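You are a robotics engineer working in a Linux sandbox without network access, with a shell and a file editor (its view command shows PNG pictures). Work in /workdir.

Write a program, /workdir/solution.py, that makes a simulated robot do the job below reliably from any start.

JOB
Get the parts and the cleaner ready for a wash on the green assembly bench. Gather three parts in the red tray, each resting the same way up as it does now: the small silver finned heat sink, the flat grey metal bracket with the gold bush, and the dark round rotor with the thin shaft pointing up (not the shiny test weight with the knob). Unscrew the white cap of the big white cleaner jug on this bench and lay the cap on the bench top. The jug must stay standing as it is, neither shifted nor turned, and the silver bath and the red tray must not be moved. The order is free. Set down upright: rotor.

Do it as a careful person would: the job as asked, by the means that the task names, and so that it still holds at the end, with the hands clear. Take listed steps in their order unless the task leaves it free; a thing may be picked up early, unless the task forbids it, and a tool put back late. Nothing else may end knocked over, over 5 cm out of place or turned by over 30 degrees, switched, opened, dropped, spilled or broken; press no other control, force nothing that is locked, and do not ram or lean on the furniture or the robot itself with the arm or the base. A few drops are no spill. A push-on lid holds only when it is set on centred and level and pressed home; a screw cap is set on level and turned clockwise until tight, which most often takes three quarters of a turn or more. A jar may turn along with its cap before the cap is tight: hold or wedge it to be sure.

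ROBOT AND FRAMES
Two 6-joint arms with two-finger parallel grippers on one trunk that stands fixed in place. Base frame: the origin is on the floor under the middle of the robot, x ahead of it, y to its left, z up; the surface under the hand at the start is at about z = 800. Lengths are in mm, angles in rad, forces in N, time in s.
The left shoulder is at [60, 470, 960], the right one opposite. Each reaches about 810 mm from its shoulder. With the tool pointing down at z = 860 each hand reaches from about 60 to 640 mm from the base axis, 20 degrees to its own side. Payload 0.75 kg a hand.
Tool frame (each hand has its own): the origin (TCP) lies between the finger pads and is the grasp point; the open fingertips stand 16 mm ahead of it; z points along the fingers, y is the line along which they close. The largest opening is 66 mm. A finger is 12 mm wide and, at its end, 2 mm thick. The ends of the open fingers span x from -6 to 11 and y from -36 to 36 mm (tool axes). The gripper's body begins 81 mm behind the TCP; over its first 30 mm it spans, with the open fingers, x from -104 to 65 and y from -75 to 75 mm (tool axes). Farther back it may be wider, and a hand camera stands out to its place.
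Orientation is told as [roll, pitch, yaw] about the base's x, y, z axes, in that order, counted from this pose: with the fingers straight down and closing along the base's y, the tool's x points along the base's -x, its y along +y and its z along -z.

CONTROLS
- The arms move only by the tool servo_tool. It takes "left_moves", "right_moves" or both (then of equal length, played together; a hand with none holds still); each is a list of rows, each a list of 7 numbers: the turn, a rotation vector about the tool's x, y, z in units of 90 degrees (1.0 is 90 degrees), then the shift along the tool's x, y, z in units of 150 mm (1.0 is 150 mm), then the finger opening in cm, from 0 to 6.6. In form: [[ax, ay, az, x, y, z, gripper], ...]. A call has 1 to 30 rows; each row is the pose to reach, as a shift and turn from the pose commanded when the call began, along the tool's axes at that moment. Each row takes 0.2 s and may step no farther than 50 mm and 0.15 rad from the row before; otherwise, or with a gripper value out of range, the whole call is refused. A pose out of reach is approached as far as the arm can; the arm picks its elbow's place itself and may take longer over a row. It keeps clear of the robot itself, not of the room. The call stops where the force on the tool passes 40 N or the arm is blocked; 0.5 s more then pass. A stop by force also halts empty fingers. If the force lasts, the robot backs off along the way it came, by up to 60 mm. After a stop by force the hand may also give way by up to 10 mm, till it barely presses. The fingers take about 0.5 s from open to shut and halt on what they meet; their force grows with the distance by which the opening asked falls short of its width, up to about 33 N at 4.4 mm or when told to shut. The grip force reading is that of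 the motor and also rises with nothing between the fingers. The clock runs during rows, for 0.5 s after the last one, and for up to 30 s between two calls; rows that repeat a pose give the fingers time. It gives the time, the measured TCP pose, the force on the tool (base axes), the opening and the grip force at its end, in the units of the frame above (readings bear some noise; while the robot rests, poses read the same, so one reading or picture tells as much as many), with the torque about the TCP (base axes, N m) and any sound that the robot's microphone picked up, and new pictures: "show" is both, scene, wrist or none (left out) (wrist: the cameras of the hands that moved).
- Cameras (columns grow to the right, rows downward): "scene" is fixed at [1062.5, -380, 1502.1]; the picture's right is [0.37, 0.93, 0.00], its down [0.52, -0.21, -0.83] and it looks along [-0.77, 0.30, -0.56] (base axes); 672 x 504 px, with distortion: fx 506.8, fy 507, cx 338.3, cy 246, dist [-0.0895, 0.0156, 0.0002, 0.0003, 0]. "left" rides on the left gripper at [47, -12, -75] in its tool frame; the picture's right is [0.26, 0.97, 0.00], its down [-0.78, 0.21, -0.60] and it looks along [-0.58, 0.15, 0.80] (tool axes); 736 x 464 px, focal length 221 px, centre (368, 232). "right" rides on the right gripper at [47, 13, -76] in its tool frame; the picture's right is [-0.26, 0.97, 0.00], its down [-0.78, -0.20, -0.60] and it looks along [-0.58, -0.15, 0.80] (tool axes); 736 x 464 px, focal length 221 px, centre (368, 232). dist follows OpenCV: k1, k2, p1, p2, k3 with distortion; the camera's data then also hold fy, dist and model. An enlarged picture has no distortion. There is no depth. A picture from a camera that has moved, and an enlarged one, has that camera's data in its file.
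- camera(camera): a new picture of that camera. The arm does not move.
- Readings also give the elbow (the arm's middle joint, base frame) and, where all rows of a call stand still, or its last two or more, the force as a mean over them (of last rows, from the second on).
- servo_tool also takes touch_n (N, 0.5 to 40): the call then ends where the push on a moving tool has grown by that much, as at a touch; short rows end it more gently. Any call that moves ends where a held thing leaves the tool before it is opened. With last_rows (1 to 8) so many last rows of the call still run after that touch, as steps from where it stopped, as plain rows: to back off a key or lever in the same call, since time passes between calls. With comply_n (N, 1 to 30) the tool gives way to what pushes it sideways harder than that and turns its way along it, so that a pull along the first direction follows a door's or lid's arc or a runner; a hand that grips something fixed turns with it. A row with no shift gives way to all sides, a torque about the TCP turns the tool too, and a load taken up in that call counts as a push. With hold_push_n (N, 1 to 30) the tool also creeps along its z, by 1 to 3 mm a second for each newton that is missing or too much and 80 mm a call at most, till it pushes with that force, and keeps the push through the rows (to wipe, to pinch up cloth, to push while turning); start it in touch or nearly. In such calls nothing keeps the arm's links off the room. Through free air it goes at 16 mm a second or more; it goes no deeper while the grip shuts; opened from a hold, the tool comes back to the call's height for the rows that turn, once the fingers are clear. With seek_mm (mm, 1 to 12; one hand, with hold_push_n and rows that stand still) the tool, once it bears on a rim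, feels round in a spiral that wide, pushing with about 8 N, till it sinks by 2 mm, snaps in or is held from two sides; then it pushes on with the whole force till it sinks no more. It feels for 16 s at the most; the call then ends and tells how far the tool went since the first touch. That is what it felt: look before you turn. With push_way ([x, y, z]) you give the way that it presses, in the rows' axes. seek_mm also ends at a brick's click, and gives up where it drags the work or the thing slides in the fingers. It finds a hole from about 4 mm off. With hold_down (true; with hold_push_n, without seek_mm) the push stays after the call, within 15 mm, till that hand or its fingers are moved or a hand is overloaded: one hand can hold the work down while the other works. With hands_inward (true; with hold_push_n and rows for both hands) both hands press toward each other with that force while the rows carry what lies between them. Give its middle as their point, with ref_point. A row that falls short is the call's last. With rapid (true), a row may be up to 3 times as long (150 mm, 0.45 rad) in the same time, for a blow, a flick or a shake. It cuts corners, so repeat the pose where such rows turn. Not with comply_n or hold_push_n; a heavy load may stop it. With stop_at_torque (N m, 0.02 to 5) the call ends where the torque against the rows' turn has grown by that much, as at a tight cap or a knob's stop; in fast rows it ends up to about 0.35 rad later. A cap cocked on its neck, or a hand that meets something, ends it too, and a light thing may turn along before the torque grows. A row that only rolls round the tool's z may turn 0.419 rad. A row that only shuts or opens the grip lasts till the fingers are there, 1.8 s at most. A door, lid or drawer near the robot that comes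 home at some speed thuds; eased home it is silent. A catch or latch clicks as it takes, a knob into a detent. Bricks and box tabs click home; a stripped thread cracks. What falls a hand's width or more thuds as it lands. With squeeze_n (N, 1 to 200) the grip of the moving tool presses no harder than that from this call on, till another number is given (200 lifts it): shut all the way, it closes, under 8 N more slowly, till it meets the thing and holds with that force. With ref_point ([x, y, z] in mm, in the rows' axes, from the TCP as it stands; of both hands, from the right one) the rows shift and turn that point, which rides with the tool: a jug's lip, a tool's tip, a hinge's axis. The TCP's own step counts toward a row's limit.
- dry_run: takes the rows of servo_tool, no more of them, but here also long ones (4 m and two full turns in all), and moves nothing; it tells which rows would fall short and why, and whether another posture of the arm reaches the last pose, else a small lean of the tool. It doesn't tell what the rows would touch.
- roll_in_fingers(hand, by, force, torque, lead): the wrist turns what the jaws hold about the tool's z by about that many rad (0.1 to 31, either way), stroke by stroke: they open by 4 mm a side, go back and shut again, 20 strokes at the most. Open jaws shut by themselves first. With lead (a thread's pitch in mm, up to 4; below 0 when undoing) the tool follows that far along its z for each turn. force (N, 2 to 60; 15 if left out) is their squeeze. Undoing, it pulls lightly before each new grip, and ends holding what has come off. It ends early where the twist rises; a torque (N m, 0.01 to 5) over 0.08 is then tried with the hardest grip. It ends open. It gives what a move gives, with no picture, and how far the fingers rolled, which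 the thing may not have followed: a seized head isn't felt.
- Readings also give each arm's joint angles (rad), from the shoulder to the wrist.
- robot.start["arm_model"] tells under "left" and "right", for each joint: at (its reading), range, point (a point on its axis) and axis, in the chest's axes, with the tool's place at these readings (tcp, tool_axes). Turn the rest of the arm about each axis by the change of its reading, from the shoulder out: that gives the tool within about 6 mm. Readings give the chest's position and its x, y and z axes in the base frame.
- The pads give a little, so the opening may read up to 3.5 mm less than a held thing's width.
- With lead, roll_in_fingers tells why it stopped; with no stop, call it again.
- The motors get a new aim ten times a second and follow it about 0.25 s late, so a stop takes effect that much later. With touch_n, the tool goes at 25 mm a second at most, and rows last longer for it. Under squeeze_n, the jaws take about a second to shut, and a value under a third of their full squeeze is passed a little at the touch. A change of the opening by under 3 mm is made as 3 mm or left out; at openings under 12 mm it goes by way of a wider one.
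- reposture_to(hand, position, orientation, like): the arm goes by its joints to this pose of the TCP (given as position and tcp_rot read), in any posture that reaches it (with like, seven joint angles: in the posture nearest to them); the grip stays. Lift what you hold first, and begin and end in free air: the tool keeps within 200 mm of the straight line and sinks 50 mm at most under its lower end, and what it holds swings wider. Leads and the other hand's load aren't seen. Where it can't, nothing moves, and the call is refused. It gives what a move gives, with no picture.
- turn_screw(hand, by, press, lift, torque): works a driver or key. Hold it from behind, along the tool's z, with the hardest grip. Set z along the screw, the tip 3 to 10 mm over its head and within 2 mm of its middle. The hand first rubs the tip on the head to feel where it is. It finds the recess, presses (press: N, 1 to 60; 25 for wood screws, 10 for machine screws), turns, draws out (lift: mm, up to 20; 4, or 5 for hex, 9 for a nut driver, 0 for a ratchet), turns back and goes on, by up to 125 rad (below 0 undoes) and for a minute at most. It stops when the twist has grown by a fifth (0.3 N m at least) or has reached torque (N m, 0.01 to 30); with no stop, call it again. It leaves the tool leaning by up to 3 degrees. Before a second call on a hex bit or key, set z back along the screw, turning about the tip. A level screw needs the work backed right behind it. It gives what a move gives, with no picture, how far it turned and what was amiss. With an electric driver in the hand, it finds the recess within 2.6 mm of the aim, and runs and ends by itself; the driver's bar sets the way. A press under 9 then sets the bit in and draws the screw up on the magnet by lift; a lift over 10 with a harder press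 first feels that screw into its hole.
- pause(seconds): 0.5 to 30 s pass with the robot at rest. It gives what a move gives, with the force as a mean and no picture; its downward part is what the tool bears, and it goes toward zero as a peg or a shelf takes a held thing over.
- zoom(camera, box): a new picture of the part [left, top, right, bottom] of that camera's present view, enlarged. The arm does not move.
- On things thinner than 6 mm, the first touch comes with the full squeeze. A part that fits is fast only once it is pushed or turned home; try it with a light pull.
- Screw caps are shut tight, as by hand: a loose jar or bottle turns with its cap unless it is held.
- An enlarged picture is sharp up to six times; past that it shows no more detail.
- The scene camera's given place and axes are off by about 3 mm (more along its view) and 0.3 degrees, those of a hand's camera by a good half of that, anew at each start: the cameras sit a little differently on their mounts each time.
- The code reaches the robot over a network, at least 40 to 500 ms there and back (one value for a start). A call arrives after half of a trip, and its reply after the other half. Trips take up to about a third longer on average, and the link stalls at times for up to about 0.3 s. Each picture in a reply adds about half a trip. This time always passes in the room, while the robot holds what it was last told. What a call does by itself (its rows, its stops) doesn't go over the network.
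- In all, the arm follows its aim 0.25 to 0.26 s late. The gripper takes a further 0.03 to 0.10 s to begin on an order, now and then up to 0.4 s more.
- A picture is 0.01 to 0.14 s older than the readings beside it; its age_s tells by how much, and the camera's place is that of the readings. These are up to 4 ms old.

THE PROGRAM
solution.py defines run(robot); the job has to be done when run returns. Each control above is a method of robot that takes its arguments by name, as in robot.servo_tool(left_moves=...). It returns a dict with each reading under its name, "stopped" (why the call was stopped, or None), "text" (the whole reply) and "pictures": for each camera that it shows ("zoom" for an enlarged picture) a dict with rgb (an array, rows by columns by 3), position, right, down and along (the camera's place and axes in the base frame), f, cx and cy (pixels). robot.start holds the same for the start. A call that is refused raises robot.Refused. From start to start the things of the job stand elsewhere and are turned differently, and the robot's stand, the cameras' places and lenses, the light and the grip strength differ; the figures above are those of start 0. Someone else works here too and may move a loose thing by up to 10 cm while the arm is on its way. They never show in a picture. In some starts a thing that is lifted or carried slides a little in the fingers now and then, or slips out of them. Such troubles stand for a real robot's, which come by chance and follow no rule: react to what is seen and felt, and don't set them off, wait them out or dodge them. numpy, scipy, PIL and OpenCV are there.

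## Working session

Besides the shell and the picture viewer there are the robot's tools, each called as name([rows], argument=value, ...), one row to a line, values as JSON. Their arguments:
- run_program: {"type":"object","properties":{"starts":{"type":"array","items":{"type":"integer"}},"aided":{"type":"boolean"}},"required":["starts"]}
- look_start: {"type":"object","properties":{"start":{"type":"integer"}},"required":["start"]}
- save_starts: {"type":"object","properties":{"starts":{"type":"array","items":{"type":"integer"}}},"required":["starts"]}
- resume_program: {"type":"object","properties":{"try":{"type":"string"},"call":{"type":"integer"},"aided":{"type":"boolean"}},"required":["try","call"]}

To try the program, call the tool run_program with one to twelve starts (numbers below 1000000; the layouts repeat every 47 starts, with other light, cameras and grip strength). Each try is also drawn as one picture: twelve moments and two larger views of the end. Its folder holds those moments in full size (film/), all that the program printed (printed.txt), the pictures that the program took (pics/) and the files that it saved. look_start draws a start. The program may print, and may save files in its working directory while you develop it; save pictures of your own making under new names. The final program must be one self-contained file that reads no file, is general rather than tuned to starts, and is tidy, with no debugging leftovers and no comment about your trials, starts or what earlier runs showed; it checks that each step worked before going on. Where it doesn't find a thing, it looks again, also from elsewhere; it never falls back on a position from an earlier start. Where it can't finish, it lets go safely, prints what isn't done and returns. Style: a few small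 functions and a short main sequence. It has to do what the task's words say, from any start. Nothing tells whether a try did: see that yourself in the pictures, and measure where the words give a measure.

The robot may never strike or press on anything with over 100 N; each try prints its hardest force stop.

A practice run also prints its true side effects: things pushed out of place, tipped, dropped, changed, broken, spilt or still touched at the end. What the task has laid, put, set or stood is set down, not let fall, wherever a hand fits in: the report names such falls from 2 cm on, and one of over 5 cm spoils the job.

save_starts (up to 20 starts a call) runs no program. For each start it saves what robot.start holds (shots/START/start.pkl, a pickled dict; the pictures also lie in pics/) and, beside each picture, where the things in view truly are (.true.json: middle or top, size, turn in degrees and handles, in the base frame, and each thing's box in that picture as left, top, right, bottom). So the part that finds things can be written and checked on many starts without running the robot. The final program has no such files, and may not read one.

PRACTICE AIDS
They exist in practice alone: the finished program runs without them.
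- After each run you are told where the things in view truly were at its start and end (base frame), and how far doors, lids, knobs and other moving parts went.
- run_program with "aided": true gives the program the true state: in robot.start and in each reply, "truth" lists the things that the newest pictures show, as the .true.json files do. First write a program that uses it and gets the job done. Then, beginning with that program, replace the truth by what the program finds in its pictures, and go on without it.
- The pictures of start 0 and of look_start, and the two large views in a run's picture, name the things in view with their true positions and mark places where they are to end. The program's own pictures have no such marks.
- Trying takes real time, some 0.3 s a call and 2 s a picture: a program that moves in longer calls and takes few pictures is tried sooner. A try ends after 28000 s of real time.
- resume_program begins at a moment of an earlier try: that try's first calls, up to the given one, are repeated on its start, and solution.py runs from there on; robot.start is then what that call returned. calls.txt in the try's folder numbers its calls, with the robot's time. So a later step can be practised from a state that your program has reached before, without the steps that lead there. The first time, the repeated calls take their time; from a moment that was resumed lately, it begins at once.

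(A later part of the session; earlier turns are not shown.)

```bash
cd /workdir; cat > lg.sh <<'E'
#!/bin/sh
# lg.sh run from to
f=$(ls -d runs/$1*)/log.txt
sed -e 's/right joints allow.*\]//; s/  */ /g; s/\[ /[/g; s/ \]/]/g' $f | awk -v a=$2 -v b=$3 '{split($1,x,"["); n=x[2]+0; if(n>=a&&n<=b)print}' | cut -c1-${4:-190}
E
chmod +x lg.sh; ./lg.sh 013 11 48; echo; ./lg.sh 013 49 400 | grep -v "move\|grip\|FIND"
```

```text
[11 17s] INSPECT 2 bracket [0.92] [561.5 -241.3 797.8] 158 guess [557.3 -239.4 800.] 158 true [559.0, -241.0, 811.0] -22.0 tilt 0 skew [-1.3 0.1 2.2]
[12 19s] move r [552.3 -237.5 851.4] err [1.1 -1.6 -0.2] [0.4 0.3 -0.2] F [4. 1. 7.] g 66.0 q [0.5 0.7 1.3 -0.3 1. 1.1] 
[13 21s] move r [561.3 -241.2 827.] err [-4.5 0.4 -3.5] [-0.4 0.4 0.2] F [-10. -5. 4.] g 66.0 q [0.5 0.7 1.3 -0.3 0.9 1.1] 
[14 22s] move r [561.3 -241.2 827.] err [0.1 -0.8 -1.4] [-0. 0.1 -0.3] F [-18. -9. 2.] g 66.0 q [0.5 0.7 1.3 -0.3 0.9 1.1] 
[15 23s] move r [561.3 -241.2 827.] err [0.6 -0.5 -1.] [-0.1 0.1 0.1] F [-15. -8. 2.] g 66.0 q [0.5 0.7 1.3 -0.3 0.9 1.1] 
[16 24s] grip 44 -> 44.0 [562. -241.6 826.] F [-13. -7. 2.]
[17 25s] move r [561.3 -241.2 823.] err [1. -0.2 3.1] [-0. 0. 0.1] F [-7. -5. 4.] g 44.0 q [0.5 0.7 1.3 -0.3 0.9 1.1] 
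[18 26s] grip 0 -> 34.2 [562.7 -241.6 826.] F [-3. -2. 6.]
[19 29s] TEXT / stopped in row 4 (right hand): the held thing left the tool; the commanded pose is now the measured one
[19 29s] move r [562.7 -241.6 896.] err [-2.9 -1.2 -25.5] [-1. 2.1 -0.4] F [4. 4. 1.] g 0.0 q [0.5 0.7 1.2 -0.3 1.1 1.1] stopped in row 4 (right hand): the held thing left the tool; the comm
[20 30s] grip 66 -> 65.6 [560.4 -243.3 870.8] F [1. -0. 0.]
[21 32s] move r [560.4 -243.3 930.8] err [-3.3 -2. -19.5] [-1.2 1.7 0.] F [0. 0. -9.] g 65.6 q [0.5 0.6 1.2 -0.3 1.2 1.] 
[22 34s] TEXT right hand out of reach, approached as far as the arm can: row 6 (row 6: the arm is stretched; short by 26.0 mm and 0.0 rad) / 
[22 34s] move r [557.1 -245.3 1158.5] err [-1. 0.7 -62.4] [1.5 -2. 0.2] F [-14. -6. -6.] g 65.6 q [0.5 0.8 0.3 -0.3 1.9 0.8] 
[23 34s] TEXT right hand out of reach, approached as far as the arm can: row 1 (row 1: the arm is stretched; short by 15.0 mm and 0.017 rad) / 
[23 34s] move r [557.1 -245.3 1158.5] err [-1. 0.7 -62.3] [1.5 -2. 0.2] F [-2. -1. 0.] g 65.6 q [0.5 0.8 0.3 -0.3 1.9 0.8] 
[24 36s] TEXT right hand out of reach, approached as far as the arm can: row 1 (row 1: the arm is stretched; short by 15.0 mm and 0.017 rad) / 
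[24 36s] move r [557.1 -245.3 1158.5] err [-1.9 0.3 -60.4] [1.5 -2.1 0.1] F [-11. -6. -5.] g 65.6 q [0.5 0.8 0.3 -0.3 1.9 0.8] 
[25 36s] TEXT right hand out of reach, approached as far as the arm can: row 1 (row 1: the arm is stretched; short by 14.0 mm and 0.017 rad) / 
[25 36s] move r [557.1 -245.3 1158.5] err [-1.7 0.3 -63.2] [1.3 -1.7 0.2] F [0. -0. 1.] g 65.6 q [0.5 0.8 0.3 -0.3 1.9 0.8] 
[26 37s] TEXT right hand out of reach, approached as far as the arm can: row 1 (row 1: the arm is stretched; short by 14.0 mm and 0.0 rad) / 
[26 37s] move r [557.1 -245.3 1158.5] err [-1.3 0.5 -68.5] [0.9 -1.2 0.2] F [1. 1. -1.] g 65.6 q [0.5 0.8 0.3 -0.3 1.9 0.8] 
[27 41s] move r [300.3 -469.5 1158.5] err [-0.4 -10.5 -53.4] [-2.7 -2.2 2.1] F [13. 1. 6.] g 65.6 q [-0. -0.4 1.8 -0. 1.7 -0.] 
[28 42s] move r [300.3 -469.5 1158.5] err [-14.5 -8. 0.] [-0. -0.5 0.8] F [-9. 2. -12.] g 65.6 q [-0.1 -0.4 1.6 0. 1.9 -0.] 
[29 43s] move r [300.3 -469.5 1158.5] err [-1.5 -1.5 4.1] [0.2 0.4 -0.] F [-9. -1. -13.] g 65.6 q [-0. -0.3 1.6 0. 1.9 0.] 
[30 43s] FIND bracket [0.82] [554.2 -244.2 800.] 159 true [554.0, -243.0, 811.0] -21.0 tilt 0
[30 43s] GRIP bracket angle 180 lean 0.33
[31 49s] move r [550.5 -242.8 937.9] err [27.6 26.9 65.5] [4.4 0.9 -1.4] F [-25. -14. -8.] g 65.6 q [0.5 0.7 0.8 -0.2 1.5 1.] 
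[32 50s] move r [550.5 -242.8 897.9] err [15.7 10. -20.5] [-0.6 0.9 -1.1] F [20. 12. -1.] g 65.6 q [0.5 0.7 1.2 -0.3 1.1 1.] 
[33 51s] move r [550.5 -242.8 897.9] err [-2.3 -0. -6.6] [-0.4 -0.1 -0.1] F [20. 12. -1.] g 65.6 q [0.5 0.6 1.3 -0.3 1.1 1.] 
[34 51s] INSPECT 3 bracket [0.92] [556.7 -243.6 797.7] 158 guess [554.2 -244.2 800.] 159 true [554.0, -243.0, 811.0] -21.0 tilt 0 skew [-1.3 0.1 2.2]
[35 53s] move r [547.5 -240. 851.3] err [7.9 3.1 24.2] [1. -1.7 0.1] F [0. -0. 5.] g 65.6 q [0.5 0.6 1.3 -0.3 1. 1.1] 
[36 54s] move r [547.5 -240. 851.3] err [4.6 2.6 -2.] [0.2 -0.2 0.1] F [2. 0. 5.] g 65.6 q [0.5 0.7 1.3 -0.3 1. 1.1] 
[37 55s] move r [547.5 -240. 851.3] err [-2.2 -0.5 -11.2] [-0.5 0.8 0.1] F [5. 3. 0.] g 65.6 q [0.5 0.7 1.4 -0.3 1. 1.1] 
[38 56s] move r [547.5 -240. 851.3] err [-3.6 -1.3 -11.5] [-0.7 1.1 0.] F [15. 8. -6.] g 65.6 q [0.5 0.7 1.4 -0.3 1. 1.1] 
[39 57s] move r [547.5 -240. 851.3] err [-3. -0.6 -0.5] [-0.1 0.3 0.] F [18. 10. -4.] g 65.6 q [0.5 0.6 1.4 -0.3 1. 1.1] 
[40 59s] move r [556.5 -243.5 826.9] err [2.1 4.1 21.] [1. -1.4 0.1] F [-16. -9. 2.] g 65.6 q [0.5 0.7 1.3 -0.3 0.9 1.1] 
[41 60s] move r [556.5 -243.5 826.9] err [5.4 1.8 -0.3] [0.1 -0.2 -0.1] F [-17. -10. 2.] g 65.6 q [0.5 0.7 1.3 -0.3 0.9 1.1] 
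[42 61s] move r [556.5 -243.5 826.9] err [1.8 -0.5 -6.8] [-0.3 0.4 -0.] F [11. 7. 0.] g 65.6 q [0.5 0.7 1.3 -0.3 0.9 1.1] 
[43 62s] move r [556.5 -243.5 826.9] err [-1.2 -2.1 -8.9] [-0.3 0.7 -0.4] F [21. 10. -3.] g 65.8 q [0.5 0.7 1.4 -0.3 0.9 1.1] 
[44 63s] move r [556.5 -243.5 826.9] err [-3. -2.4 -5.] [-0.5 0.5 0.1] F [20. 11. -6.] g 65.6 q [0.5 0.7 1.4 -0.3 0.9 1.1] 
[45 64s] grip 66 -> 65.6 [553. -245.9 821.8] F [19. 12. -5.]
[46 66s] move r [553. -245.9 881.8] err [-8.2 -4.7 -1.8] [-0.1 0. 0.4] F [6. 3. -7.] g 65.6 q [0.5 0.6 1.4 -0.3 1. 1.] 
[47 68s] move r [544.8 -250.6 1158.5] err [-41.9 -26.2 17.2] [1.3 -1.8 0.3] F [-22. -12. -19.] g 65.6 q [0.5 0.4 0.6 -0.2 1.9 0.8] 
[48 70s] TEXT right hand out of reach, approached as far as the arm can: row 1 (row 1: the arm is stretched; short by 11.0 mm and 0.0 rad) / 
[48 70s] move r [544.8 -250.6 1158.5] err [-28.9 -20.7 15.] [0.8 -1.4 -0.4] F [1. 1. 5.] g 65.6 q [0.5 0.6 0.3 -0.3 2. 0.8] 

[49 71s] TEXT right hand out of reach, approached as far as the arm can: row 1 (row 1: the arm is stretched; short by 19.0 mm and 0.017 rad) / 
[50 72s] TEXT right hand out of reach, approached as far as the arm can: row 1 (row 1: the arm is stretched; short by 18.0 mm and 0.017 rad) / 
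[51 73s] TEXT right hand out of reach, approached as far as the arm can: row 1 (row 1: the arm is stretched; short by 17.0 mm and 0.017 rad) / 
[56 79s] GRIP heat sink angle 0 lean 0.22
[61 88s] INSPECT 4 heat sink [0.89] [401.6 -347.9 796.4] 23 guess [398.9 -346.4 800.] 24 true [401.0, -349.0, 811.0] -156.0 tilt 0 skew [-1.1 0.9 2.2]
[94 129s] INSPECT 5 heat sink [0.9] [425.7 17.2 800.6] 61 guess [428.3 8. 801.6] 60 true [425.0, 17.0, 815.0] -118.0 tilt 0 skew [-1.5 0.5 2.2]
[94 129s] GRIP rotor angle 60 lean 0.55
[103 141s] INSPECT 6 rotor [0.88] [613. -121.6 802.5] -0 guess [613.3 -113.9 800.] -0 true [615.0, -116.0, 825.0] 161.0 tilt 0 skew [-3.4 2.6 2.2]
[117 160s] TEXT right hand out of reach, approached as far as the arm can: row 2 (row 2: the arm is stretched; short by 38.0 mm and 0.0 rad) / 
[118 161s] TEXT right hand out of reach, approached as far as the arm can: row 1 (row 1: the arm is stretched; short by 16.0 mm and 0.0 rad) / 
[119 162s] TEXT right hand out of reach, approached as far as the arm can: row 1 (row 1: the arm is stretched; short by 14.0 mm and 0.017 rad) / 
[120 163s] TEXT right hand out of reach, approached as far as the arm can: row 1 (row 1: the arm is stretched; short by 14.0 mm and 0.017 rad) / 
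[127 173s] GRIP rotor angle 45 lean 0.55
[128 179s] TEXT right hand out of reach, approached as far as the arm can: row 15 (row 15: the arm is stretched; short by 24.0 mm and 0.052 rad) / 
[129 181s] TEXT right hand out of reach, approached as far as the arm can: row 7 (row 7: the arm is stretched; short by 23.0 mm and 0.035 rad) / 
[134 186s] INSPECT 7 rotor [0.87] [612.3 -121.1 801.4] -0 guess [614.8 -116.8 800.] -0 true [615.0, -116.0, 825.0] 161.0 tilt 0 skew [-2.8 3.1 2.2]
[150 207s] TEXT right hand out of reach, approached as far as the arm can: row 2 (row 2: the arm is stretched; short by 9.0 mm and 0.0 rad) / 
[151 208s] TEXT right hand out of reach, approached as far as the arm can: row 1 (row 1: the arm is stretched; short by 15.0 mm and 0.0 rad) / 
[152 209s] TEXT right hand out of reach, approached as far as the arm can: row 1 (row 1: the arm is stretched; short by 15.0 mm and 0.0 rad) / 
[153 210s] TEXT right hand out of reach, approached as far as the arm can: row 1 (row 1: the arm is stretched; short by 15.0 mm and 0.0 rad) / 
[160 221s] GRIP bracket angle 180 lean 0.55
[167 232s] INSPECT 8 bracket [0.92] [556.9 -245.3 797.7] 159 guess [554.2 -244.2 800.] 159 true [554.0, -243.0, 811.0] -21.0 tilt 0 skew [-1.8 0.4 2.2]
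[181 251s] TEXT / stopped in row 4 (right hand): the held thing left the tool; the commanded pose is now the measured one
[189 262s] GRIP bracket angle 180 lean 0.55
[193 270s] INSPECT 9 bracket [0.92] [534.2 -257.5 797.8] 159 guess [531.5 -256.7 800.] 160 true [532.0, -256.0, 811.0] -20.0 tilt 0 skew [-1.5 0.3 2.2]
[214 297s] INSPECT 10 bracket [0.93] [515.3 26.5 802.5] -133 guess [518.5 27.2 801.6] -135 true [513.0, 27.0, 815.0] 47.0 tilt 0 skew [-2. -0.1 2.2]
[214 297s] GRIP rotor angle 45 lean 0.66
[219 304s] INSPECT 11 rotor [0.88] [612.1 -121.5 799.3] -0 guess [614.9 -116.9 800.] -0 true [615.0, -116.0, 825.0] 161.0 tilt 0 skew [-2.8 3.9 2.2]
[242 333s] INSPECT 12 rotor [0.77, 0.77, 0.76, 0.77, 0.77] [449.3 69.8 800.6] -15 guess [448.8 67.9 801.6] -15 true [451.0, 74.0, 829.0] 148.0 tilt 0 skew [-0.6 3.6 2.3]
[243 336s] TEXT right hand out of reach, approached as far as the arm can: row 8 (row 8: the arm is stretched; short by 22.0 mm and 0.0 rad) / 
[244 337s] TEXT right hand out of reach, approached as far as the arm can: row 1 (row 1: the arm is stretched; short by 23.0 mm and 0.035 rad) / 
[245 338s] TEXT right hand out of reach, approached as far as the arm can: row 1 (row 1: the arm is stretched; short by 23.0 mm and 0.035 rad) / 
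[246 339s] TEXT right hand out of reach, approached as far as the arm can: row 1 (row 1: the arm is stretched; short by 14.0 mm and 0.017 rad) / 
[247 340s] TEXT right hand out of reach, approached as far as the arm can: row 1 (row 1: the arm is stretched; short by 16.0 mm and 0.017 rad) / 
[254 352s] INSPECT 13 jug [0.66, 0.66, 0.66, 0.66, 0.63] [400.1 252. 807.2] -0 guess [402.3 263.7 800.] -0 true [404.0, 261.0, 1108.0] 0.0 tilt 0 skew [-4.1 -0.5 0.5]
[260 359s] INSPECT 14 cap [0.68, 0.68, 0.68, 0.61, 0.49] [404.6 256.8 1097.2] -43 guess [400.1 252. 1104.2] -43 true [404.0, 261.0, 1108.0] 0.0 tilt 0 skew [0.8 0.4 0.5]
[264 366s] roll 1.5 43.8 [404.6 258.8 1116.9] F [10. -3. 4.] Tz -0.11 true [404.0, 261.0, 1109.0] 86.0 tilt 0, 'centre': [449.0, 261.0, 997.0], 'size': [170.0, 11
[266 369s] roll -1.5 58.0 [403.3 258.1 1117.4] F [4. -3. -2.] Tz 0.03 
[269 373s] roll 1.5 43.0 [403.2 257.9 1118.] F [8. -4. 1.] Tz -0.03 true [404.0, 261.0, 1110.0] 172.0 tilt 0, 'centre': [449.0, 261.0, 997.0], 'size': [170.0, 11
[271 376s] roll -1.5 58.0 [403. 257.9 1118.3] F [1. -0. -3.] Tz 0.02 
[274 380s] roll 1.5 43.8 [403.4 258. 1118.9] F [-1. 1. 1.] Tz -0.02 true [403.0, 261.0, 1111.0] -103.0 tilt 0, 'centre': [448.0, 261.0, 997.0], 'size': [170.0, 11
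[276 384s] roll -1.5 57.8 [402.9 258.1 1118.8] F [11. -8. 8.] Tz 0.05 
[279 387s] roll 1.5 43.8 [403.1 257.7 1119.4] F [12. -8. 9.] Tz -0.04 true [403.0, 261.0, 1112.0] -18.0 tilt 0, 'centre': [448.0, 261.0, 997.0], 'size': [170.0, 11
[281 391s] roll -1.5 58.0 [402.7 257.9 1119.8] F [11. -6. 8.] Tz -0.01 
[284 394s] roll 1.5 43.2 [402.6 257.8 1120.6] F [0. 0. 0.] Tz -0.01 true [403.0, 261.0, 1113.0] 68.0 tilt 0, 'centre': [448.0, 261.0, 997.0], 'size': [170.0, 11
[286 398s] roll -1.5 58.0 [401.8 258.5 1120.8] F [-4. 3. -6.] Tz 0.03 
[289 402s] roll 1.5 43.6 [402.1 257.1 1121.8] F [1. -2. 0.] Tz -0.08 true [403.0, 261.0, 1114.0] 153.0 tilt 0, 'centre': [448.0, 261.0, 997.0], 'size': [170.0, 11
[291 405s] roll -1.5 58.4 [401.5 258. 1121.8] F [6. -4. 6.] Tz 0.04 
[294 409s] roll 1.5 43.2 [401.7 257.1 1122.] F [9. -6. 6.] Tz 0.04 true [403.0, 261.0, 1115.0] -112.0 tilt 0, 'centre': [448.0, 261.0, 997.0], 'size': [170.0, 11
[307 429s] INSPECT 15 cap [0.93] [411.5 490.1 802.5] -0 guess [410.1 492. 800.] -0 true [414.0, 490.0, 811.0] -155.0 tilt 0 skew [0.1 3.4 0.5]
[308 433s] TEXT left hand out of reach, approached as far as the arm can: row 12 (row 12: joint 5 at its end (1 is at the shoulder); short by 5.0 mm and 0.0 rad) / left joints allow a turn a
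[308 433s] END
```

```bash
cd /workdir; ls; cat core.py
```

```text
act.py
const.py
core.py
dbg.py
dev.py
kin.py
lg.sh
lib0.py
lst.py
mk.sh
mont.py
pics
runs
see.py
shots
solution.py
start0
t1.py
t10.py
t1b.py
t2.py
t3.py
t4.py
t5.py
t6.py
t7.py
t8.py
t9.py
v
vis0.py
"""Gather the heat sink, the bracket and the rotor in the red tray, and take the cap off the cleaner jug.

Things are found by matching their outlines in the scene camera's pictures, and are then
measured from close by with the hand's own camera. Lengths are in mm, angles in rad.
"""
from collections import namedtuple
from itertools import product

import cv2
import numpy as np
from scipy.optimize import least_squares
from scipy.spatial.transform import Rotation

BENCH = 800.0       # height of the bench top
FLOOR = 5.0         # thickness of the tray's floor and walls
OPEN = 66.0         # widest finger opening
CARRY = 70.0        # how high things are lifted to be carried
STROKE = 1.5        # turn of the cap in one stroke; the jug's handle leaves no room for more
UP = np.array([0.0, 0.0, 1.0])
PARTS = ('bracket', 'heat sink', 'rotor')


class Trouble(Exception):
    """A step did not work out."""


# ---------------------------------------------------------------- geometry

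def turn(vector):
    return Rotation.from_rotvec(vector).as_matrix()


def spin_between(start, end):
    return Rotation.from_matrix(end @ start.T).as_rotvec()


class Pose(namedtuple('Pose', 'place axes')):
    def of(self, points):
        return np.asarray(points) @ self.axes.T + self.place

    def then(self, other):
        return Pose(self.of(other.place), self.axes @ other.axes)

    def raised(self, height):
        return Pose(self.place + UP * height, self.axes)

    def backed(self, length, ahead=0):
        return Pose(self.of([-ahead, 0, -length]), self.axes)

    def distance(self, other):
        return np.linalg.norm((self.place - other.place)[:2])

    @property
    def yaw(self):
        return np.arctan2(-self.axes[0, 1], self.axes[1, 1])


def standing(place, yaw=0.0):
    return Pose(np.array(place, float), turn(UP * yaw))


def tool_axes(heading, lean):
    """Fingers down, leaning out towards `heading` and closing across it."""
    return turn(UP * heading) @ turn([0, -lean, 0]) * [-1, 1, -1]


def disc(radius, *heights, at=(0, 0)):
    angles = np.linspace(0, 2 * np.pi, 36, endpoint=False)
    return np.array([[at[0] + radius * np.cos(a), at[1] + radius * np.sin(a), z]
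                     for z in heights for a in angles])


def slab(length, width, *heights, at=(0, 0), bevel=0):
    corners = [(length / 2 - bevel, width / 2), (length / 2, width / 2 - bevel)]
    return np.array([[at[0] + i * x, at[1] + j * y, z] for z in heights
                     for x, y in corners for i in (-1, 1) for j in (-1, 1)])


# ---------------------------------------------------------------- what the things look like

# A piece is a convex body whose outline shows in one colour channel: it is higher (+1)
# or lower (-1) there than what lies round it, or either (0).
Piece = namedtuple('Piece', 'corners channel sign weight')


class Shape(namedtuple('Shape', 'pieces grain period sure')):
    """Pieces, finest detail, the turn after which it looks the same, and the score of a sure match."""

    @property
    def box(self):
        corners = np.vstack([piece.corners for piece in self.pieces])
        return corners.min(0), corners.max(0)

    @property
    def radius(self):
        return max(np.hypot(*piece.corners[:, :2].T).max() for piece in self.pieces)


JUG_SHOULDER = slab(170, 110, 259, at=(45, 0), bevel=19)
CAP_BASE = 297      # height of the cap's lower edge on the jug; bath and jug are placed by the cap's axis
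SHAPES = {
    'bracket': Shape([Piece(slab(90, 50, 8), 'pale', 1, 4),
                      Piece(disc(3.8, 8, at=(37, 15)), 'light', -1, 1),
                      Piece(disc(3.8, 8, at=(-37, -15)), 'light', -1, 1),
                      Piece(disc(11, 22, 31.5), 'gold', 1, 2)], 2, np.pi, .7),
    'heat sink': Shape([Piece(slab(1.8, 40, 22, at=(6.9 * (k - 3.5), 0)), 'pale', 1, 1) for k in range(8)]
                       + [Piece(slab(50, 40, 0, 22), 'colour', -1, 3)], 1.3, np.pi, .6),
    'rotor': Shape([Piece(disc(18.5, 0, 21.5), 'light', -1, 3),
                    Piece(disc(3.8, 50), 'pale', 1, 1)], 1.5, 0, .75),
    'tray': Shape([Piece(slab(240, 160, 0, 22), 'red', 1, 1)], 4, np.pi, .68),
    'bath': Shape([Piece(slab(270, 176, 180, at=(42, 3)), 'pale', 1, 2),
                   Piece(slab(215, 122, 180, at=(42, 3)), 'pale', -1, 2),
                   Piece(JUG_SHOULDER, 'pale', 1, 2),
                   Piece(disc(22.5, CAP_BASE, CAP_BASE + 22), 'pale', 1, 3)], 3.5, 2 * np.pi, .5),
    'jug': Shape([Piece(JUG_SHOULDER, 'pale', 0, 1),
                  Piece(disc(22, CAP_BASE + 22), 'pale', 0, 1)], 2, 2 * np.pi, .6),
    'cap': Shape([Piece(disc(22, 22), 'pale', 0, 2), Piece(disc(22.5, 0, 21), 'pale', 0, 1)], 1.5, 0, .7),
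}

# Width between the pads, height of the fingertips, and the headings of the hand with their costs.
Grip = namedtuple('Grip', 'width tips angles')
ANY_WAY = [(angle, 0) for angle in np.arange(24) * np.pi / 12]
GRIPS = {
    'bracket': Grip(36, 7.5, [(a + b, abs(a)) for a in np.linspace(-.75, .75, 7) for b in (0, np.pi)]),
    'heat sink': Grip(40, 3, [(0, 0), (np.pi, 0), (np.pi / 2, 2), (-np.pi / 2, 2)]),
    'rotor': Grip(37, 3, ANY_WAY),
    'cap': Grip(45, 3, ANY_WAY),
}

# One finger, from the face of its pad outwards, and the front of the gripper's body (tool frame).
FINGER = np.array([(x, y, z) for xs, ys, z in [((-6, 11), (0, 3), 16), ((-9, 12), (0, 18), 0),
                                               ((-12, 14), (0, 42), -20), ((-22, 17), (0, 45), -50)]
                   for x in xs for y in ys], float)
BODY = np.array([(x, y, -81) for x, y in [(65, 0), (65, 30), (25, 75), (-40, 75), (-104, 45), (-104, 0)]])


# ---------------------------------------------------------------- pictures

def project(pic, points):
    """Pixel places of base-frame points."""
    rays = np.asarray(points, float) - pic['position']
    depth = np.maximum(rays @ pic['along'], 1)
    flat = np.stack([rays @ pic['right'] / depth, rays @ pic['down'] / depth], -1)
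    if pic.get('dist') is not None:
        r2 = np.minimum((flat ** 2).sum(-1, keepdims=True), 2)
        flat = flat * (1 + pic['dist'][0] * r2 + pic['dist'][1] * r2 ** 2)
    return flat * [pic['f'], pic.get('fy', pic['f'])] + [pic['cx'], pic['cy']]


def pixels_per_mm(pic, point):
    return pic['f'] / max((point - pic['position']) @ pic['along'], 30)


def carried(pic, start, end):
    """The picture as if its camera had gone along from one pose to another."""
    spin = end.axes @ start.axes.T
    return {**pic, 'position': end.place + spin @ (pic['position'] - start.place),
            **{key: spin @ pic[key] for key in ('right', 'down', 'along')}}


def enlarge(robot, name, camera, centre, reach, height):
    """An enlarged picture of the space within `reach` of `centre`."""
    pixels = project(camera, disc(reach, 0, height) + centre)
    size = np.array(camera['rgb'].shape[1::-1])
    corner = np.clip(pixels.min(0), 0, size - 40)
    box = np.append(corner, np.clip(pixels.max(0), corner + 40, size))
    return robot.zoom(camera=name, box=box.astype(int).tolist())['pictures']['zoom']


def channels(pic, blur):
    """Colour channels on a log scale, unknown (NaN) where the fingers hide the view."""
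    r, g, b = cv2.split(np.log(cv2.GaussianBlur(pic['rgb'].astype(np.float32), (0, 0), max(blur, .3)) + 12))
    pale, light = np.minimum(np.minimum(r, g), b), np.maximum(np.maximum(r, g), b)
    planes = {'pale': pale, 'light': light, 'colour': light - pale, 'gold': r - b, 'red': r - g}
    for plane in planes.values():
        plane[pic.get('hidden', [])] = np.nan
    return planes


def sample(plane, pixels):
    return cv2.remap(plane, (pixels - .5).astype(np.float32), None, cv2.INTER_LINEAR,
                     borderMode=cv2.BORDER_CONSTANT, borderValue=np.nan)


def outline(corners, flat, step):
    """Points along the outline of a convex body that is seen as `flat`, with inward normals."""
    ring = cv2.convexHull(flat.astype(np.float32), returnPoints=False)[:, 0]
    ring = np.append(ring, ring[0])
    sides = np.diff(flat[ring], axis=0)
    lengths = np.linalg.norm(sides, axis=1) + 1e-9
    count = int(np.clip(lengths.sum() / step, 10, 120))
    along = np.interp((np.arange(count) + .5) / count * lengths.sum(),
                      np.append(0, lengths.cumsum()), np.arange(len(ring)))
    k, part = along.astype(int), along[:, None] % 1
    points = corners[ring[k]] * (1 - part) + corners[ring[k + 1]] * part
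    return points, sides[k, ::-1] * [-1, 1] / lengths[k, None]


def signed(response, sign):
    return response * sign if sign else np.abs(response)


def search(pic, shape, centre, reach, keep):
    """The upright poses round `centre` at which the shape's outlines best match the picture's edges."""
    grain, eye = shape.grain, pic['position']
    inner, rim = int(reach / grain), int(shape.radius / grain) + 12
    span, ticks = 2 * inner + 1, np.arange(-inner - rim, inner + rim + 1) * grain
    xs, ys = np.meshgrid(centre[0] + ticks, centre[1] + ticks)
    planes = channels(pic, .4 * grain * pixels_per_mm(pic, centre + UP * shape.box[1]))
    layers = {}

    def slopes(channel, z):
        if (channel, z) not in layers:
            level = sample(planes[channel], project(pic, np.dstack([xs, ys, np.full_like(xs, z)])))
            slope = np.dstack([cv2.Sobel(level, -1, 1, 0), cv2.Sobel(level, -1, 0, 1)]) / 8
            layers[channel, z] = cv2.split(np.nan_to_num(slope / (np.linalg.norm(slope, axis=2, keepdims=True) + .02)))
        return layers[channel, z]

    def onto(points, z):
        return (eye + (points - eye) * ((z - eye[2]) / (points[:, 2] - eye[2]))[:, None])[:, :2]

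    best, best_yaw = np.full((span, span), -np.inf), np.zeros((span, span))
    for yaw in np.linspace(0, shape.period, int(shape.period * shape.radius / grain / 2.4) + 1, endpoint=False):
        total = np.zeros((span, span), np.float32)
        for piece in shape.pieces:
            corners = standing(centre, yaw).of(piece.corners)
            points, normals = outline(corners, onto(corners, corners[:, 2].mean()), 5 * grain)
            heights = centre[2] + np.round((points[:, 2] - centre[2]) / 7.5) * 7.5
            cells = np.round((onto(points, heights) - centre[:2]) / grain).astype(int).clip(-rim, rim) + rim
            for (i, j), z, normal in zip(cells, heights, normals * piece.weight / len(points)):
                gx, gy = (slope[j:j + span, i:i + span] for slope in slopes(piece.channel, z))
                total += signed(cv2.addWeighted(gx, normal[0], gy, normal[1], 0), piece.sign)
        best_yaw[total > best] = yaw
        best = np.maximum(best, total)
    peaks = np.argwhere(best == cv2.dilate(best, np.ones((9, 9))))
    return [standing([xs[0, i + rim], ys[j + rim, 0], centre[2]], best_yaw[j, i])
            for j, i in peaks[np.argsort(-best[tuple(peaks.T)])[:keep]]]


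def edges(pic, planes, shape, pose, offsets, half):
    """For points along the shape's outlines: how well an edge fits at each offset (pixels) across them."""
    found = []
    for piece in shape.pieces:
        points, normals = outline(piece.corners, project(pic, pose.of(piece.corners)), 4 * half)
        spots = project(pic, pose.of(points))[:, None] + normals[:, None] * offsets[:, None]
        across, along = (sample(planes[piece.channel], spots + way[:, None] * half)
                         - sample(planes[piece.channel], spots - way[:, None] * half)
                         for way in (normals, normals[:, ::-1] * [-1, 1]))
        fit = signed(across, piece.sign) / (np.hypot(across, along) + .04)
        found.append((points, normals, spots, fit, np.full(len(points), piece.weight / len(points))))
    return map(np.concatenate, zip(*found))


def refine(pic, shape, start, slack):
    """Pull the outlines onto the picture's edges; `slack` is how far height and tilt may give.

    Returns a score from 0 to 1 for how well they then fit, and the pose."""
    scale = pixels_per_mm(pic, start.place + UP * shape.box[1])
    planes, half = channels(pic, .3 * scale), max(.8, .3 * scale)
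    give = np.array([50, 50, 100 * slack, slack, slack, 1 if shape.period else .001])
    middle = start.of(np.mean(shape.box, 0))

    def changed(x):
        return Pose(middle + x[:3] + turn(x[3:]) @ (start.place - middle), turn(x[3:]) @ start.axes)

    change = np.zeros(6)
    for reach in np.array([2.5, 2, 1.5, 1, .7, .5]) * shape.grain * scale + .7:
        offsets = np.linspace(-reach, reach, 41)
        points, normals, spots, fit, weights = edges(pic, planes, shape, changed(change), offsets, half)
        fit = np.nan_to_num(fit) * np.exp(-.3 * (offsets / reach) ** 2)
        targets = spots[np.arange(len(fit)), fit.argmax(1)]
        trust = np.sqrt(40 * weights / weights.sum()) * (fit.max(1) > .2)

        def errors(x):
            miss = ((project(pic, changed(x).of(points)) - targets) * normals).sum(1)
            return np.append(np.arctan(miss / (reach / 3)) * trust, x / give)
        change = least_squares(errors, change, method='lm', x_scale=[1, 1, 1, .02, .02, .02], max_nfev=40).x
    *_, fit, weights = edges(pic, planes, shape, changed(change), np.array([-1, 0, 1]) * max(.5, .4 * scale), half)
    fit = fit.max(1)
    return np.nansum(fit * weights) / max(weights[~np.isnan(fit)].sum(), .6 * weights.sum()), changed(change)


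def matches(pic, shape, centre, reach, slack=.005, keep=4):
    """Scores and poses of the best matches within `reach` of `centre`."""
    return [refine(pic, shape, start, slack) for start in search(pic, shape, centre, reach, keep)]


def best_of(scored):
    return max(scored, key=lambda entry: entry[0])


# ---------------------------------------------------------------- arms

class Arm:
    """One arm. It trails its commands, so each move starts from where the tool is measured to be."""

    def __init__(self, robot, side):
        self.robot, self.side = robot, side
        self.shoulder = robot.start['chest position'] + np.array([60, 470 if side == 'left' else -470, 0])
        self.opening = OPEN
        self.skew = np.eye(3)       # how the hand is turned from its reading; this goes round with the shoulder
        self.read(robot.start)
        self.aim, self.home, self.camera = self.reading.axes, self.reading, robot.start['pictures'][side]

    def read(self, reply):
        axes = Rotation.from_euler('xyz', reply[self.side + '_tcp_rot']).as_matrix() * [-1, 1, -1]
        self.reading = Pose(np.array(reply[self.side + '_position'], float), axes)
        self.gap = reply[self.side + '_finger_gap']

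    def bearing(self, place):
        return np.arctan2(place[..., 1] - self.shoulder[1], place[..., 0] - self.shoulder[0])

    @property
    def pose(self):
        around = turn(UP * self.bearing(self.reading.place))
< truncated lines 347-393 >
...3) + 1
        stopped = self.play(np.zeros(3), -angle * self.aim[:, 2], np.arange(1, rows + 1) / rows)
        if stopped:
            raise Trouble(stopped)

    def holds(self, name):
        return self.opening == 0 and self.gap > GRIPS[name].width - 8

    def lookout(self, centre, height):
        """The pose from which the hand looks down on `centre` from that height."""
        bearing, far = self.bearing(centre), np.linalg.norm((centre - self.shoulder)[:2])
        radius = np.clip(far - .5 * (height - centre[2]), 300, 520)
        place = [*self.shoulder[:2] + radius * np.array([np.cos(bearing), np.sin(bearing)]), height]
        return Pose(np.array(place), tool_axes(bearing, max(np.arctan2(far - radius, height - centre[2]), .15)))

    def look(self, centre, reach, height):
        """An enlarged picture from the hand's camera, with the fingers marked as hiding the view."""
        pic = enlarge(self.robot, self.side, carried(self.camera, self.home, self.pose), centre, reach, height)
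        pic = carried(pic, self.reading, self.pose)
        hidden = np.zeros(pic['rgb'].shape[:2], np.uint8)
        finger = np.vstack([FINGER + [0, -1, 1], FINGER + [1, 4, 1], [[-70, 0, -50], [-70, 100, -50], [17, 100, -50]]])
        for side in (1, -1):
            corners = project(pic, self.pose.of((finger + [0, self.gap / 2, 0]) * [1, side, 1]))
            cv2.fillConvexPoly(hidden, cv2.convexHull(corners.astype(np.int32)), 1)
        return {**pic, 'hidden': hidden > 0}

    def inspect(self, name, guess, reach=40):
        """Where a thing near `guess` stands as seen from the hand. Its tilt tells the hand's own skew."""
        shape, hand = SHAPES[name], self.pose
        low, high = shape.box
        pic = self.look(guess.place + UP * low, shape.radius + reach / 2, high[2] - low[2])
        found = []
        for tilt in .06 * np.array([[0, 0, 0], [1, 0, 0], [-1, 0, 0], [0, 1, 0], [0, -1, 0]]):
            view = carried(pic, hand, Pose(hand.place, turn(tilt) @ hand.axes))
            for score, pose in matches(view, shape, guess.place, reach, .07, 2):
                back = turn(-tilt)
                found.append((score, Pose(hand.place + back @ (pose.place - hand.place), back @ pose.axes)))
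            if best_of(found)[0] > shape.sure + .1:
                break
        score, pose = best_of(found)
        if score < shape.sure - .05 or pose.axes[2, 2] < .98:
            raise Trouble(f'the hand does not see the {name} standing where it was expected')
        fix = turn(np.cross(pose.axes[:, 2], UP))
        twist = Pose(pose.place, fix @ pose.axes).yaw - guess.yaw
        twist = (twist + shape.period / 2) % shape.period - shape.period / 2 if shape.period else 0
        if shape.radius > 100 and abs(twist) < .12:
            fix, twist = turn(-UP * twist) @ fix, 0
        around = turn(UP * self.bearing(hand.place))
        self.skew = around.T @ fix @ around @ self.skew
        return standing(hand.place + fix @ (pose.place - hand.place), guess.yaw + twist)


# ---------------------------------------------------------------- planning

def grip_pose(name, angle, lean):
    """The tool's pose in the frame of the thing that it holds."""
    axes = tool_axes(angle, lean)
    x, y, _ = -axes @ [2.5, 0, 8]
    return Pose(np.array([x, y, GRIPS[name].tips + 16 * np.cos(lean) + 8 * np.sin(lean)]), axes)


def obstacles(things, but):
    """Boxes (pose, low corner, high corner) that the hand has to keep out of."""
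    boxes = []
    for name, pose in things.items():
        low, high = SHAPES[name].box
        if name == 'tray':
            for inward in np.eye(3)[:2] * (high - low - FLOOR):
                boxes += [(pose, low + inward, high), (pose, low, high - inward)]
        elif name != but:
            margin = 30 * (name == 'bath')
            boxes.append((pose, low * [1, 1, 0] - margin, high + margin))
    return boxes


def crowding(points, boxes):
    """A cost for each set of points that rises steeply as it nears the boxes."""
    total = 0
    for pose, low, high in boxes:
        local = (points - pose.place) @ pose.axes
        distance = np.linalg.norm(np.maximum(low - local, local - high).clip(0), axis=-1)
        total = total + np.exp((12 - distance.min(-1)) / 4)
    return total


def strain(arm, places, axes):
    """A cost for tool poses that leave the arm stretched, twisted or near its wrist's dead point."""
    total = 0
    for lift in (0, CARRY):
        wrist = places + UP * lift - 200 * axes[..., 2]
        bearing, length = arm.bearing(wrist), np.linalg.norm(wrist - arm.shoulder, axis=-1)
        pitch = np.arcsin((wrist - arm.shoulder)[..., 2] / length) - np.arccos(np.minimum(length / 606, 1))
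        forearm = np.stack([np.cos(pitch) * np.cos(bearing), np.cos(pitch) * np.sin(bearing), np.sin(pitch)], -1)
        across = np.stack([-np.sin(bearing), np.cos(bearing), 0 * bearing], -1)
        bend = (np.cross(forearm, axes[..., 2]) * across).sum(-1)
        twist = 1 - (axes[..., 1] * across).sum(-1)
        total = (total + ((length - 575).clip(0) / 12) ** 2 + ((.4 - bend).clip(0) / .15) ** 2
                 + .5 * twist + 10 * (twist - .8).clip(0))
    return total


def effort(arm, name, spots, grip, boxes, placing):
    """The cost of taking or setting down a thing at each of these poses with this grip."""
    half = np.vstack([FINGER + [0, GRIPS[name].width / 2 + (6 if placing else 12), 0], BODY])
    points = grip.of(np.vstack([half, half * [1, -1, 1]]))
    if placing:
        low, high = SHAPES[name].box
        points = np.vstack([points, list(product(*np.linspace(low, high, 4).T[:2], [10]))])
    points = points @ spots.axes.swapaxes(-1, -2) + spots.place[..., None, :]
    return strain(arm, spots.place + spots.axes @ grip.place, spots.axes @ grip.axes) + crowding(points, boxes)


def best_spot(arm, name, grip, places, boxes):
    """The cost and pose of the easiest way to stand the thing at one of these places."""
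    axes = turn(np.outer(np.arange(24) * np.pi / 12, UP))
    spots = Pose(np.repeat(places, len(axes), 0), np.tile(axes, (len(places), 1, 1)))
    costs = effort(arm, name, spots, grip, boxes, True) + .002 * np.linalg.norm(spots.place - arm.pose.place, axis=1)
    k = costs.argmin()
    return costs[k], Pose(spots.place[k], spots.axes[k])


def clutter(planes, pic, part, angle):
    """A cost for what lies, other than bare bench, where the fingers would come down."""
    lane = [[x, side * y, 12] for x in (-14, 0, 14) for y in range(36, 70, 4) for side in (1, -1)]
    pixels = project(pic, standing(part.place, part.yaw + angle).of(lane))[None]
    pale, red = sample(planes['pale'], pixels), sample(planes['red'], pixels)
    return np.mean((red > -.15) * (1.5 + 6 * (pale > np.nanmedian(planes['pale']) + .5)))


def best_grip(arm, name, part, pic, places, boxes):
    """The grip that suits both where the thing is and where it is to go, leaning no more than needed."""
    planes, choices = channels(pic, 1), []
    extra = {angle: cost + clutter(planes, pic, part, angle) for angle, cost in GRIPS[name].angles}
    for lean in np.arange(0, .8, .11):
        cost, angle = min((effort(arm, name, part, grip_pose(name, angle, lean), boxes, False) + extra[angle], angle)
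                          for angle in extra)
        grip = grip_pose(name, angle, lean)
        choices.append((-cost - 3 * lean - best_spot(arm, name, grip, places, boxes)[0], grip))
    return best_of(choices)[1]


# ---------------------------------------------------------------- the job

class Job:
    def __init__(self, robot):
        self.robot = robot
        self.left, self.right = Arm(robot, 'left'), Arm(robot, 'right')
        self.things = {}                # where each thing was last seen
        self.pictures = {}              # the picture that it was found in
        self.doubts = []                # places where a closer look did not show the thing
        self.done = set()
        self.scene_shift = np.zeros(3)  # from the scene camera's figures to the right hand's

    def scene(self, centre, reach, height):
        pic = enlarge(self.robot, 'scene', self.robot.start['pictures']['scene'], centre, reach, height)
        return {**pic, 'position': pic['position'] + self.scene_shift}

    def views(self, arm, shape):
        """Pictures of the bench within the arm's reach: whole, then piece by piece, then from the hand."""
        middle = np.array([arm.shoulder[0] + 450, arm.shoulder[1] / 2, BENCH])
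        yield self.scene(middle, 400, shape.box[1][2]), middle, 390
        cells = [middle + [x, y, 0] for x, y in product((-170, 170), repeat=2)]
        for cell in cells:
            yield self.scene(cell, 220 + shape.radius, shape.box[1][2]), cell, 220
        for cell in cells:
            arm.travel(arm.lookout(cell, 1190), 0)
            yield arm.look(cell, 220 + shape.radius, shape.box[1][2]), cell, 220

    def find(self, arm, name):
        shape, found = SHAPES[name], []
        for pic, centre, reach in self.views(arm, shape):
            for score, pose in matches(pic, shape, centre, reach):
                score -= .15 * sum(other == name and pose.distance(place) < 25 for other, place in self.doubts)
                found.append((score, pose, pic))
            if best_of(found)[0] > shape.sure:
                break
        score, pose, pic = best_of(found)
        if score < shape.sure - .2:
            raise Trouble(f'the {name} was not found')
        self.things[name], self.pictures[name] = standing([*pose.place[:2], BENCH], pose.yaw), pic
        return self.things[name]

    def measure(self, arm, name, guess):
        try:
            return arm.inspect(name, guess)
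        except Trouble:
            self.doubts.append((name, guess))
            raise

    def survey(self):
        """Find everything, and measure the tray from the hand."""
        self.find(self.left, 'bath')
        for name in PARTS:
            self.find(self.right, name)
        guess = self.find(self.right, 'tray')
        self.right.travel(self.right.lookout(guess.place, 1060), 0)
        self.things['tray'] = self.measure(self.right, 'tray', guess)
        self.scene_shift = self.scene_shift + (self.things['tray'].place - guess.place) * [1, 1, 0]

    def tray_places(self):
        return self.things['tray'].of(list(product(range(-80, 81, 10), range(-40, 41, 10), [FLOOR])))

    def in_tray(self, pose):
        tray = self.things['tray']
        return (np.abs((pose.place - tray.place) @ tray.axes)[:2] < SHAPES['tray'].box[1][:2] - 18).all()

    def take(self, arm, name, places):
        """Pick a thing up from where it was last seen; returns the grip."""
        for _ in range(3):
            guess = self.things[name]
            grip = best_grip(arm, name, guess, self.pictures[name], places, obstacles(self.things, name))
            arm.travel(guess.then(grip).backed(70, 20))
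            part = self.things[name] = self.measure(arm, name, guess)
            if part.distance(guess) < 20 and np.cos(part.yaw - guess.yaw) > .97:
                break
        target = part.then(grip)
        arm.reach(target.backed(30), 3, 25)
        if arm.reach(target.raised(4), 1.5, 12) > 5:
            raise Trouble(f'the fingers do not get round the {name}')
        arm.grip(min(SHAPES[name].radius * 0 + GRIPS[name].width + 8 + 10 * (name == 'heat sink'), OPEN))
        arm.move(target)
        arm.grip(0)
        if not arm.holds(name):
            raise Trouble(f'the fingers missed the {name}')
        return grip

    def set_down(self, arm, name, spot, grip):
        """Lower the thing onto the spot, let go, and see that it stands there."""
        arm.reach(spot.then(grip).raised(16), 4, 30)
        arm.move(spot.then(grip).raised(-3), 8)
        arm.grip(min(arm.gap + 14, OPEN))
        arm.reach(spot.then(grip).raised(55), 20)
        arm.grip(OPEN)
        arm.reach(spot.then(grip).backed(70, 20))
        self.things[name] = self.measure(arm, name, spot)

    def gather(self, name):
        arm = self.right
        grip = self.take(arm, name, self.tray_places())
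        arm.reach(arm.pose.raised(CARRY), 10, 30)
        _, spot = best_spot(arm, name, grip, self.tray_places(), obstacles(self.things, name))
        arm.reach(spot.then(grip).raised(CARRY), 10, 35)
        self.set_down(arm, name, spot, grip)
        if not self.in_tray(self.things[name]):
            raise Trouble(f'the {name} is not in the tray')

    def bare_places(self, arm, jug):
        """Places on the arm's side of the bath with nothing but green bench round them."""
        centre = np.array([jug.place[0] + 50, jug.place[1] + 280, BENCH])
        pic = arm.look(centre, 200, 0)
        grid = np.dstack(np.meshgrid(np.arange(-180, 181, 10), np.arange(-180, 181, 10), 0)) + centre
        green = sample(channels(pic, 1)['red'], project(pic, grid)) < -.15
        room = 10 * cv2.distanceTransform(np.pad(green, 1).astype(np.uint8), cv2.DIST_L2, 5)[1:-1, 1:-1]
        if room.max() < 45:
            raise Trouble('there is no free place for the cap')
        return grid[room >= min(room.max() - 10, 70)]

    def uncap(self):
        arm = self.left
        guess = self.things['bath']
        grip = Pose(UP * 19, tool_axes(0, 0))
        arm.travel(guess.raised(CAP_BASE).then(grip).backed(65), 0)
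        jug = self.measure(arm, 'jug', guess)
        places = self.bare_places(arm, jug)
        cap = standing(jug.place + UP * CAP_BASE, jug.yaw - STROKE / 2)
        arm.reach(cap.then(grip).backed(30), 3, 25)
        arm.reach(cap.then(grip).backed(8), 2, 12)
        cap = self.measure(arm, 'cap', cap)
        arm.reach(cap.then(grip), 1, 12)
        for stroke in range(7):
            if stroke:
                arm.grip(58)
                arm.roll(-STROKE)
            arm.grip(0)
            if not arm.holds('cap'):
                raise Trouble('the fingers missed the cap')
            arm.roll(STROKE)
        arm.reach(arm.pose.raised(60), 10, 15)
        _, spot = best_spot(arm, 'cap', grip, places, obstacles(self.things, 'cap'))
        target = spot.then(grip)
        arm.reach(target.raised(arm.pose.place[2] - target.place[2]), 15, 35)
        arm.reach(target.raised(CARRY), 10, 35)
        self.set_down(arm, 'cap', spot, grip)


def run(robot):
    job = Job(robot)
    job.survey()
    for _ in range(3):
        for name in PARTS:
            for _ in range(2):
                if name not in job.done:
                    try:
                        job.gather(name)
                        job.done.add(name)
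                    except Trouble as trouble:
                        print(name, trouble)
                        job.right.grip(OPEN)
                        job.right.reach(job.right.pose.raised(60), 20)
                        job.right.travel(job.right.home, 0)
                        job.find(job.right, name)
    job.right.travel(job.right.home, 0)
    job.uncap()
    job.left.reach(job.left.pose.raised(330), 20)
```

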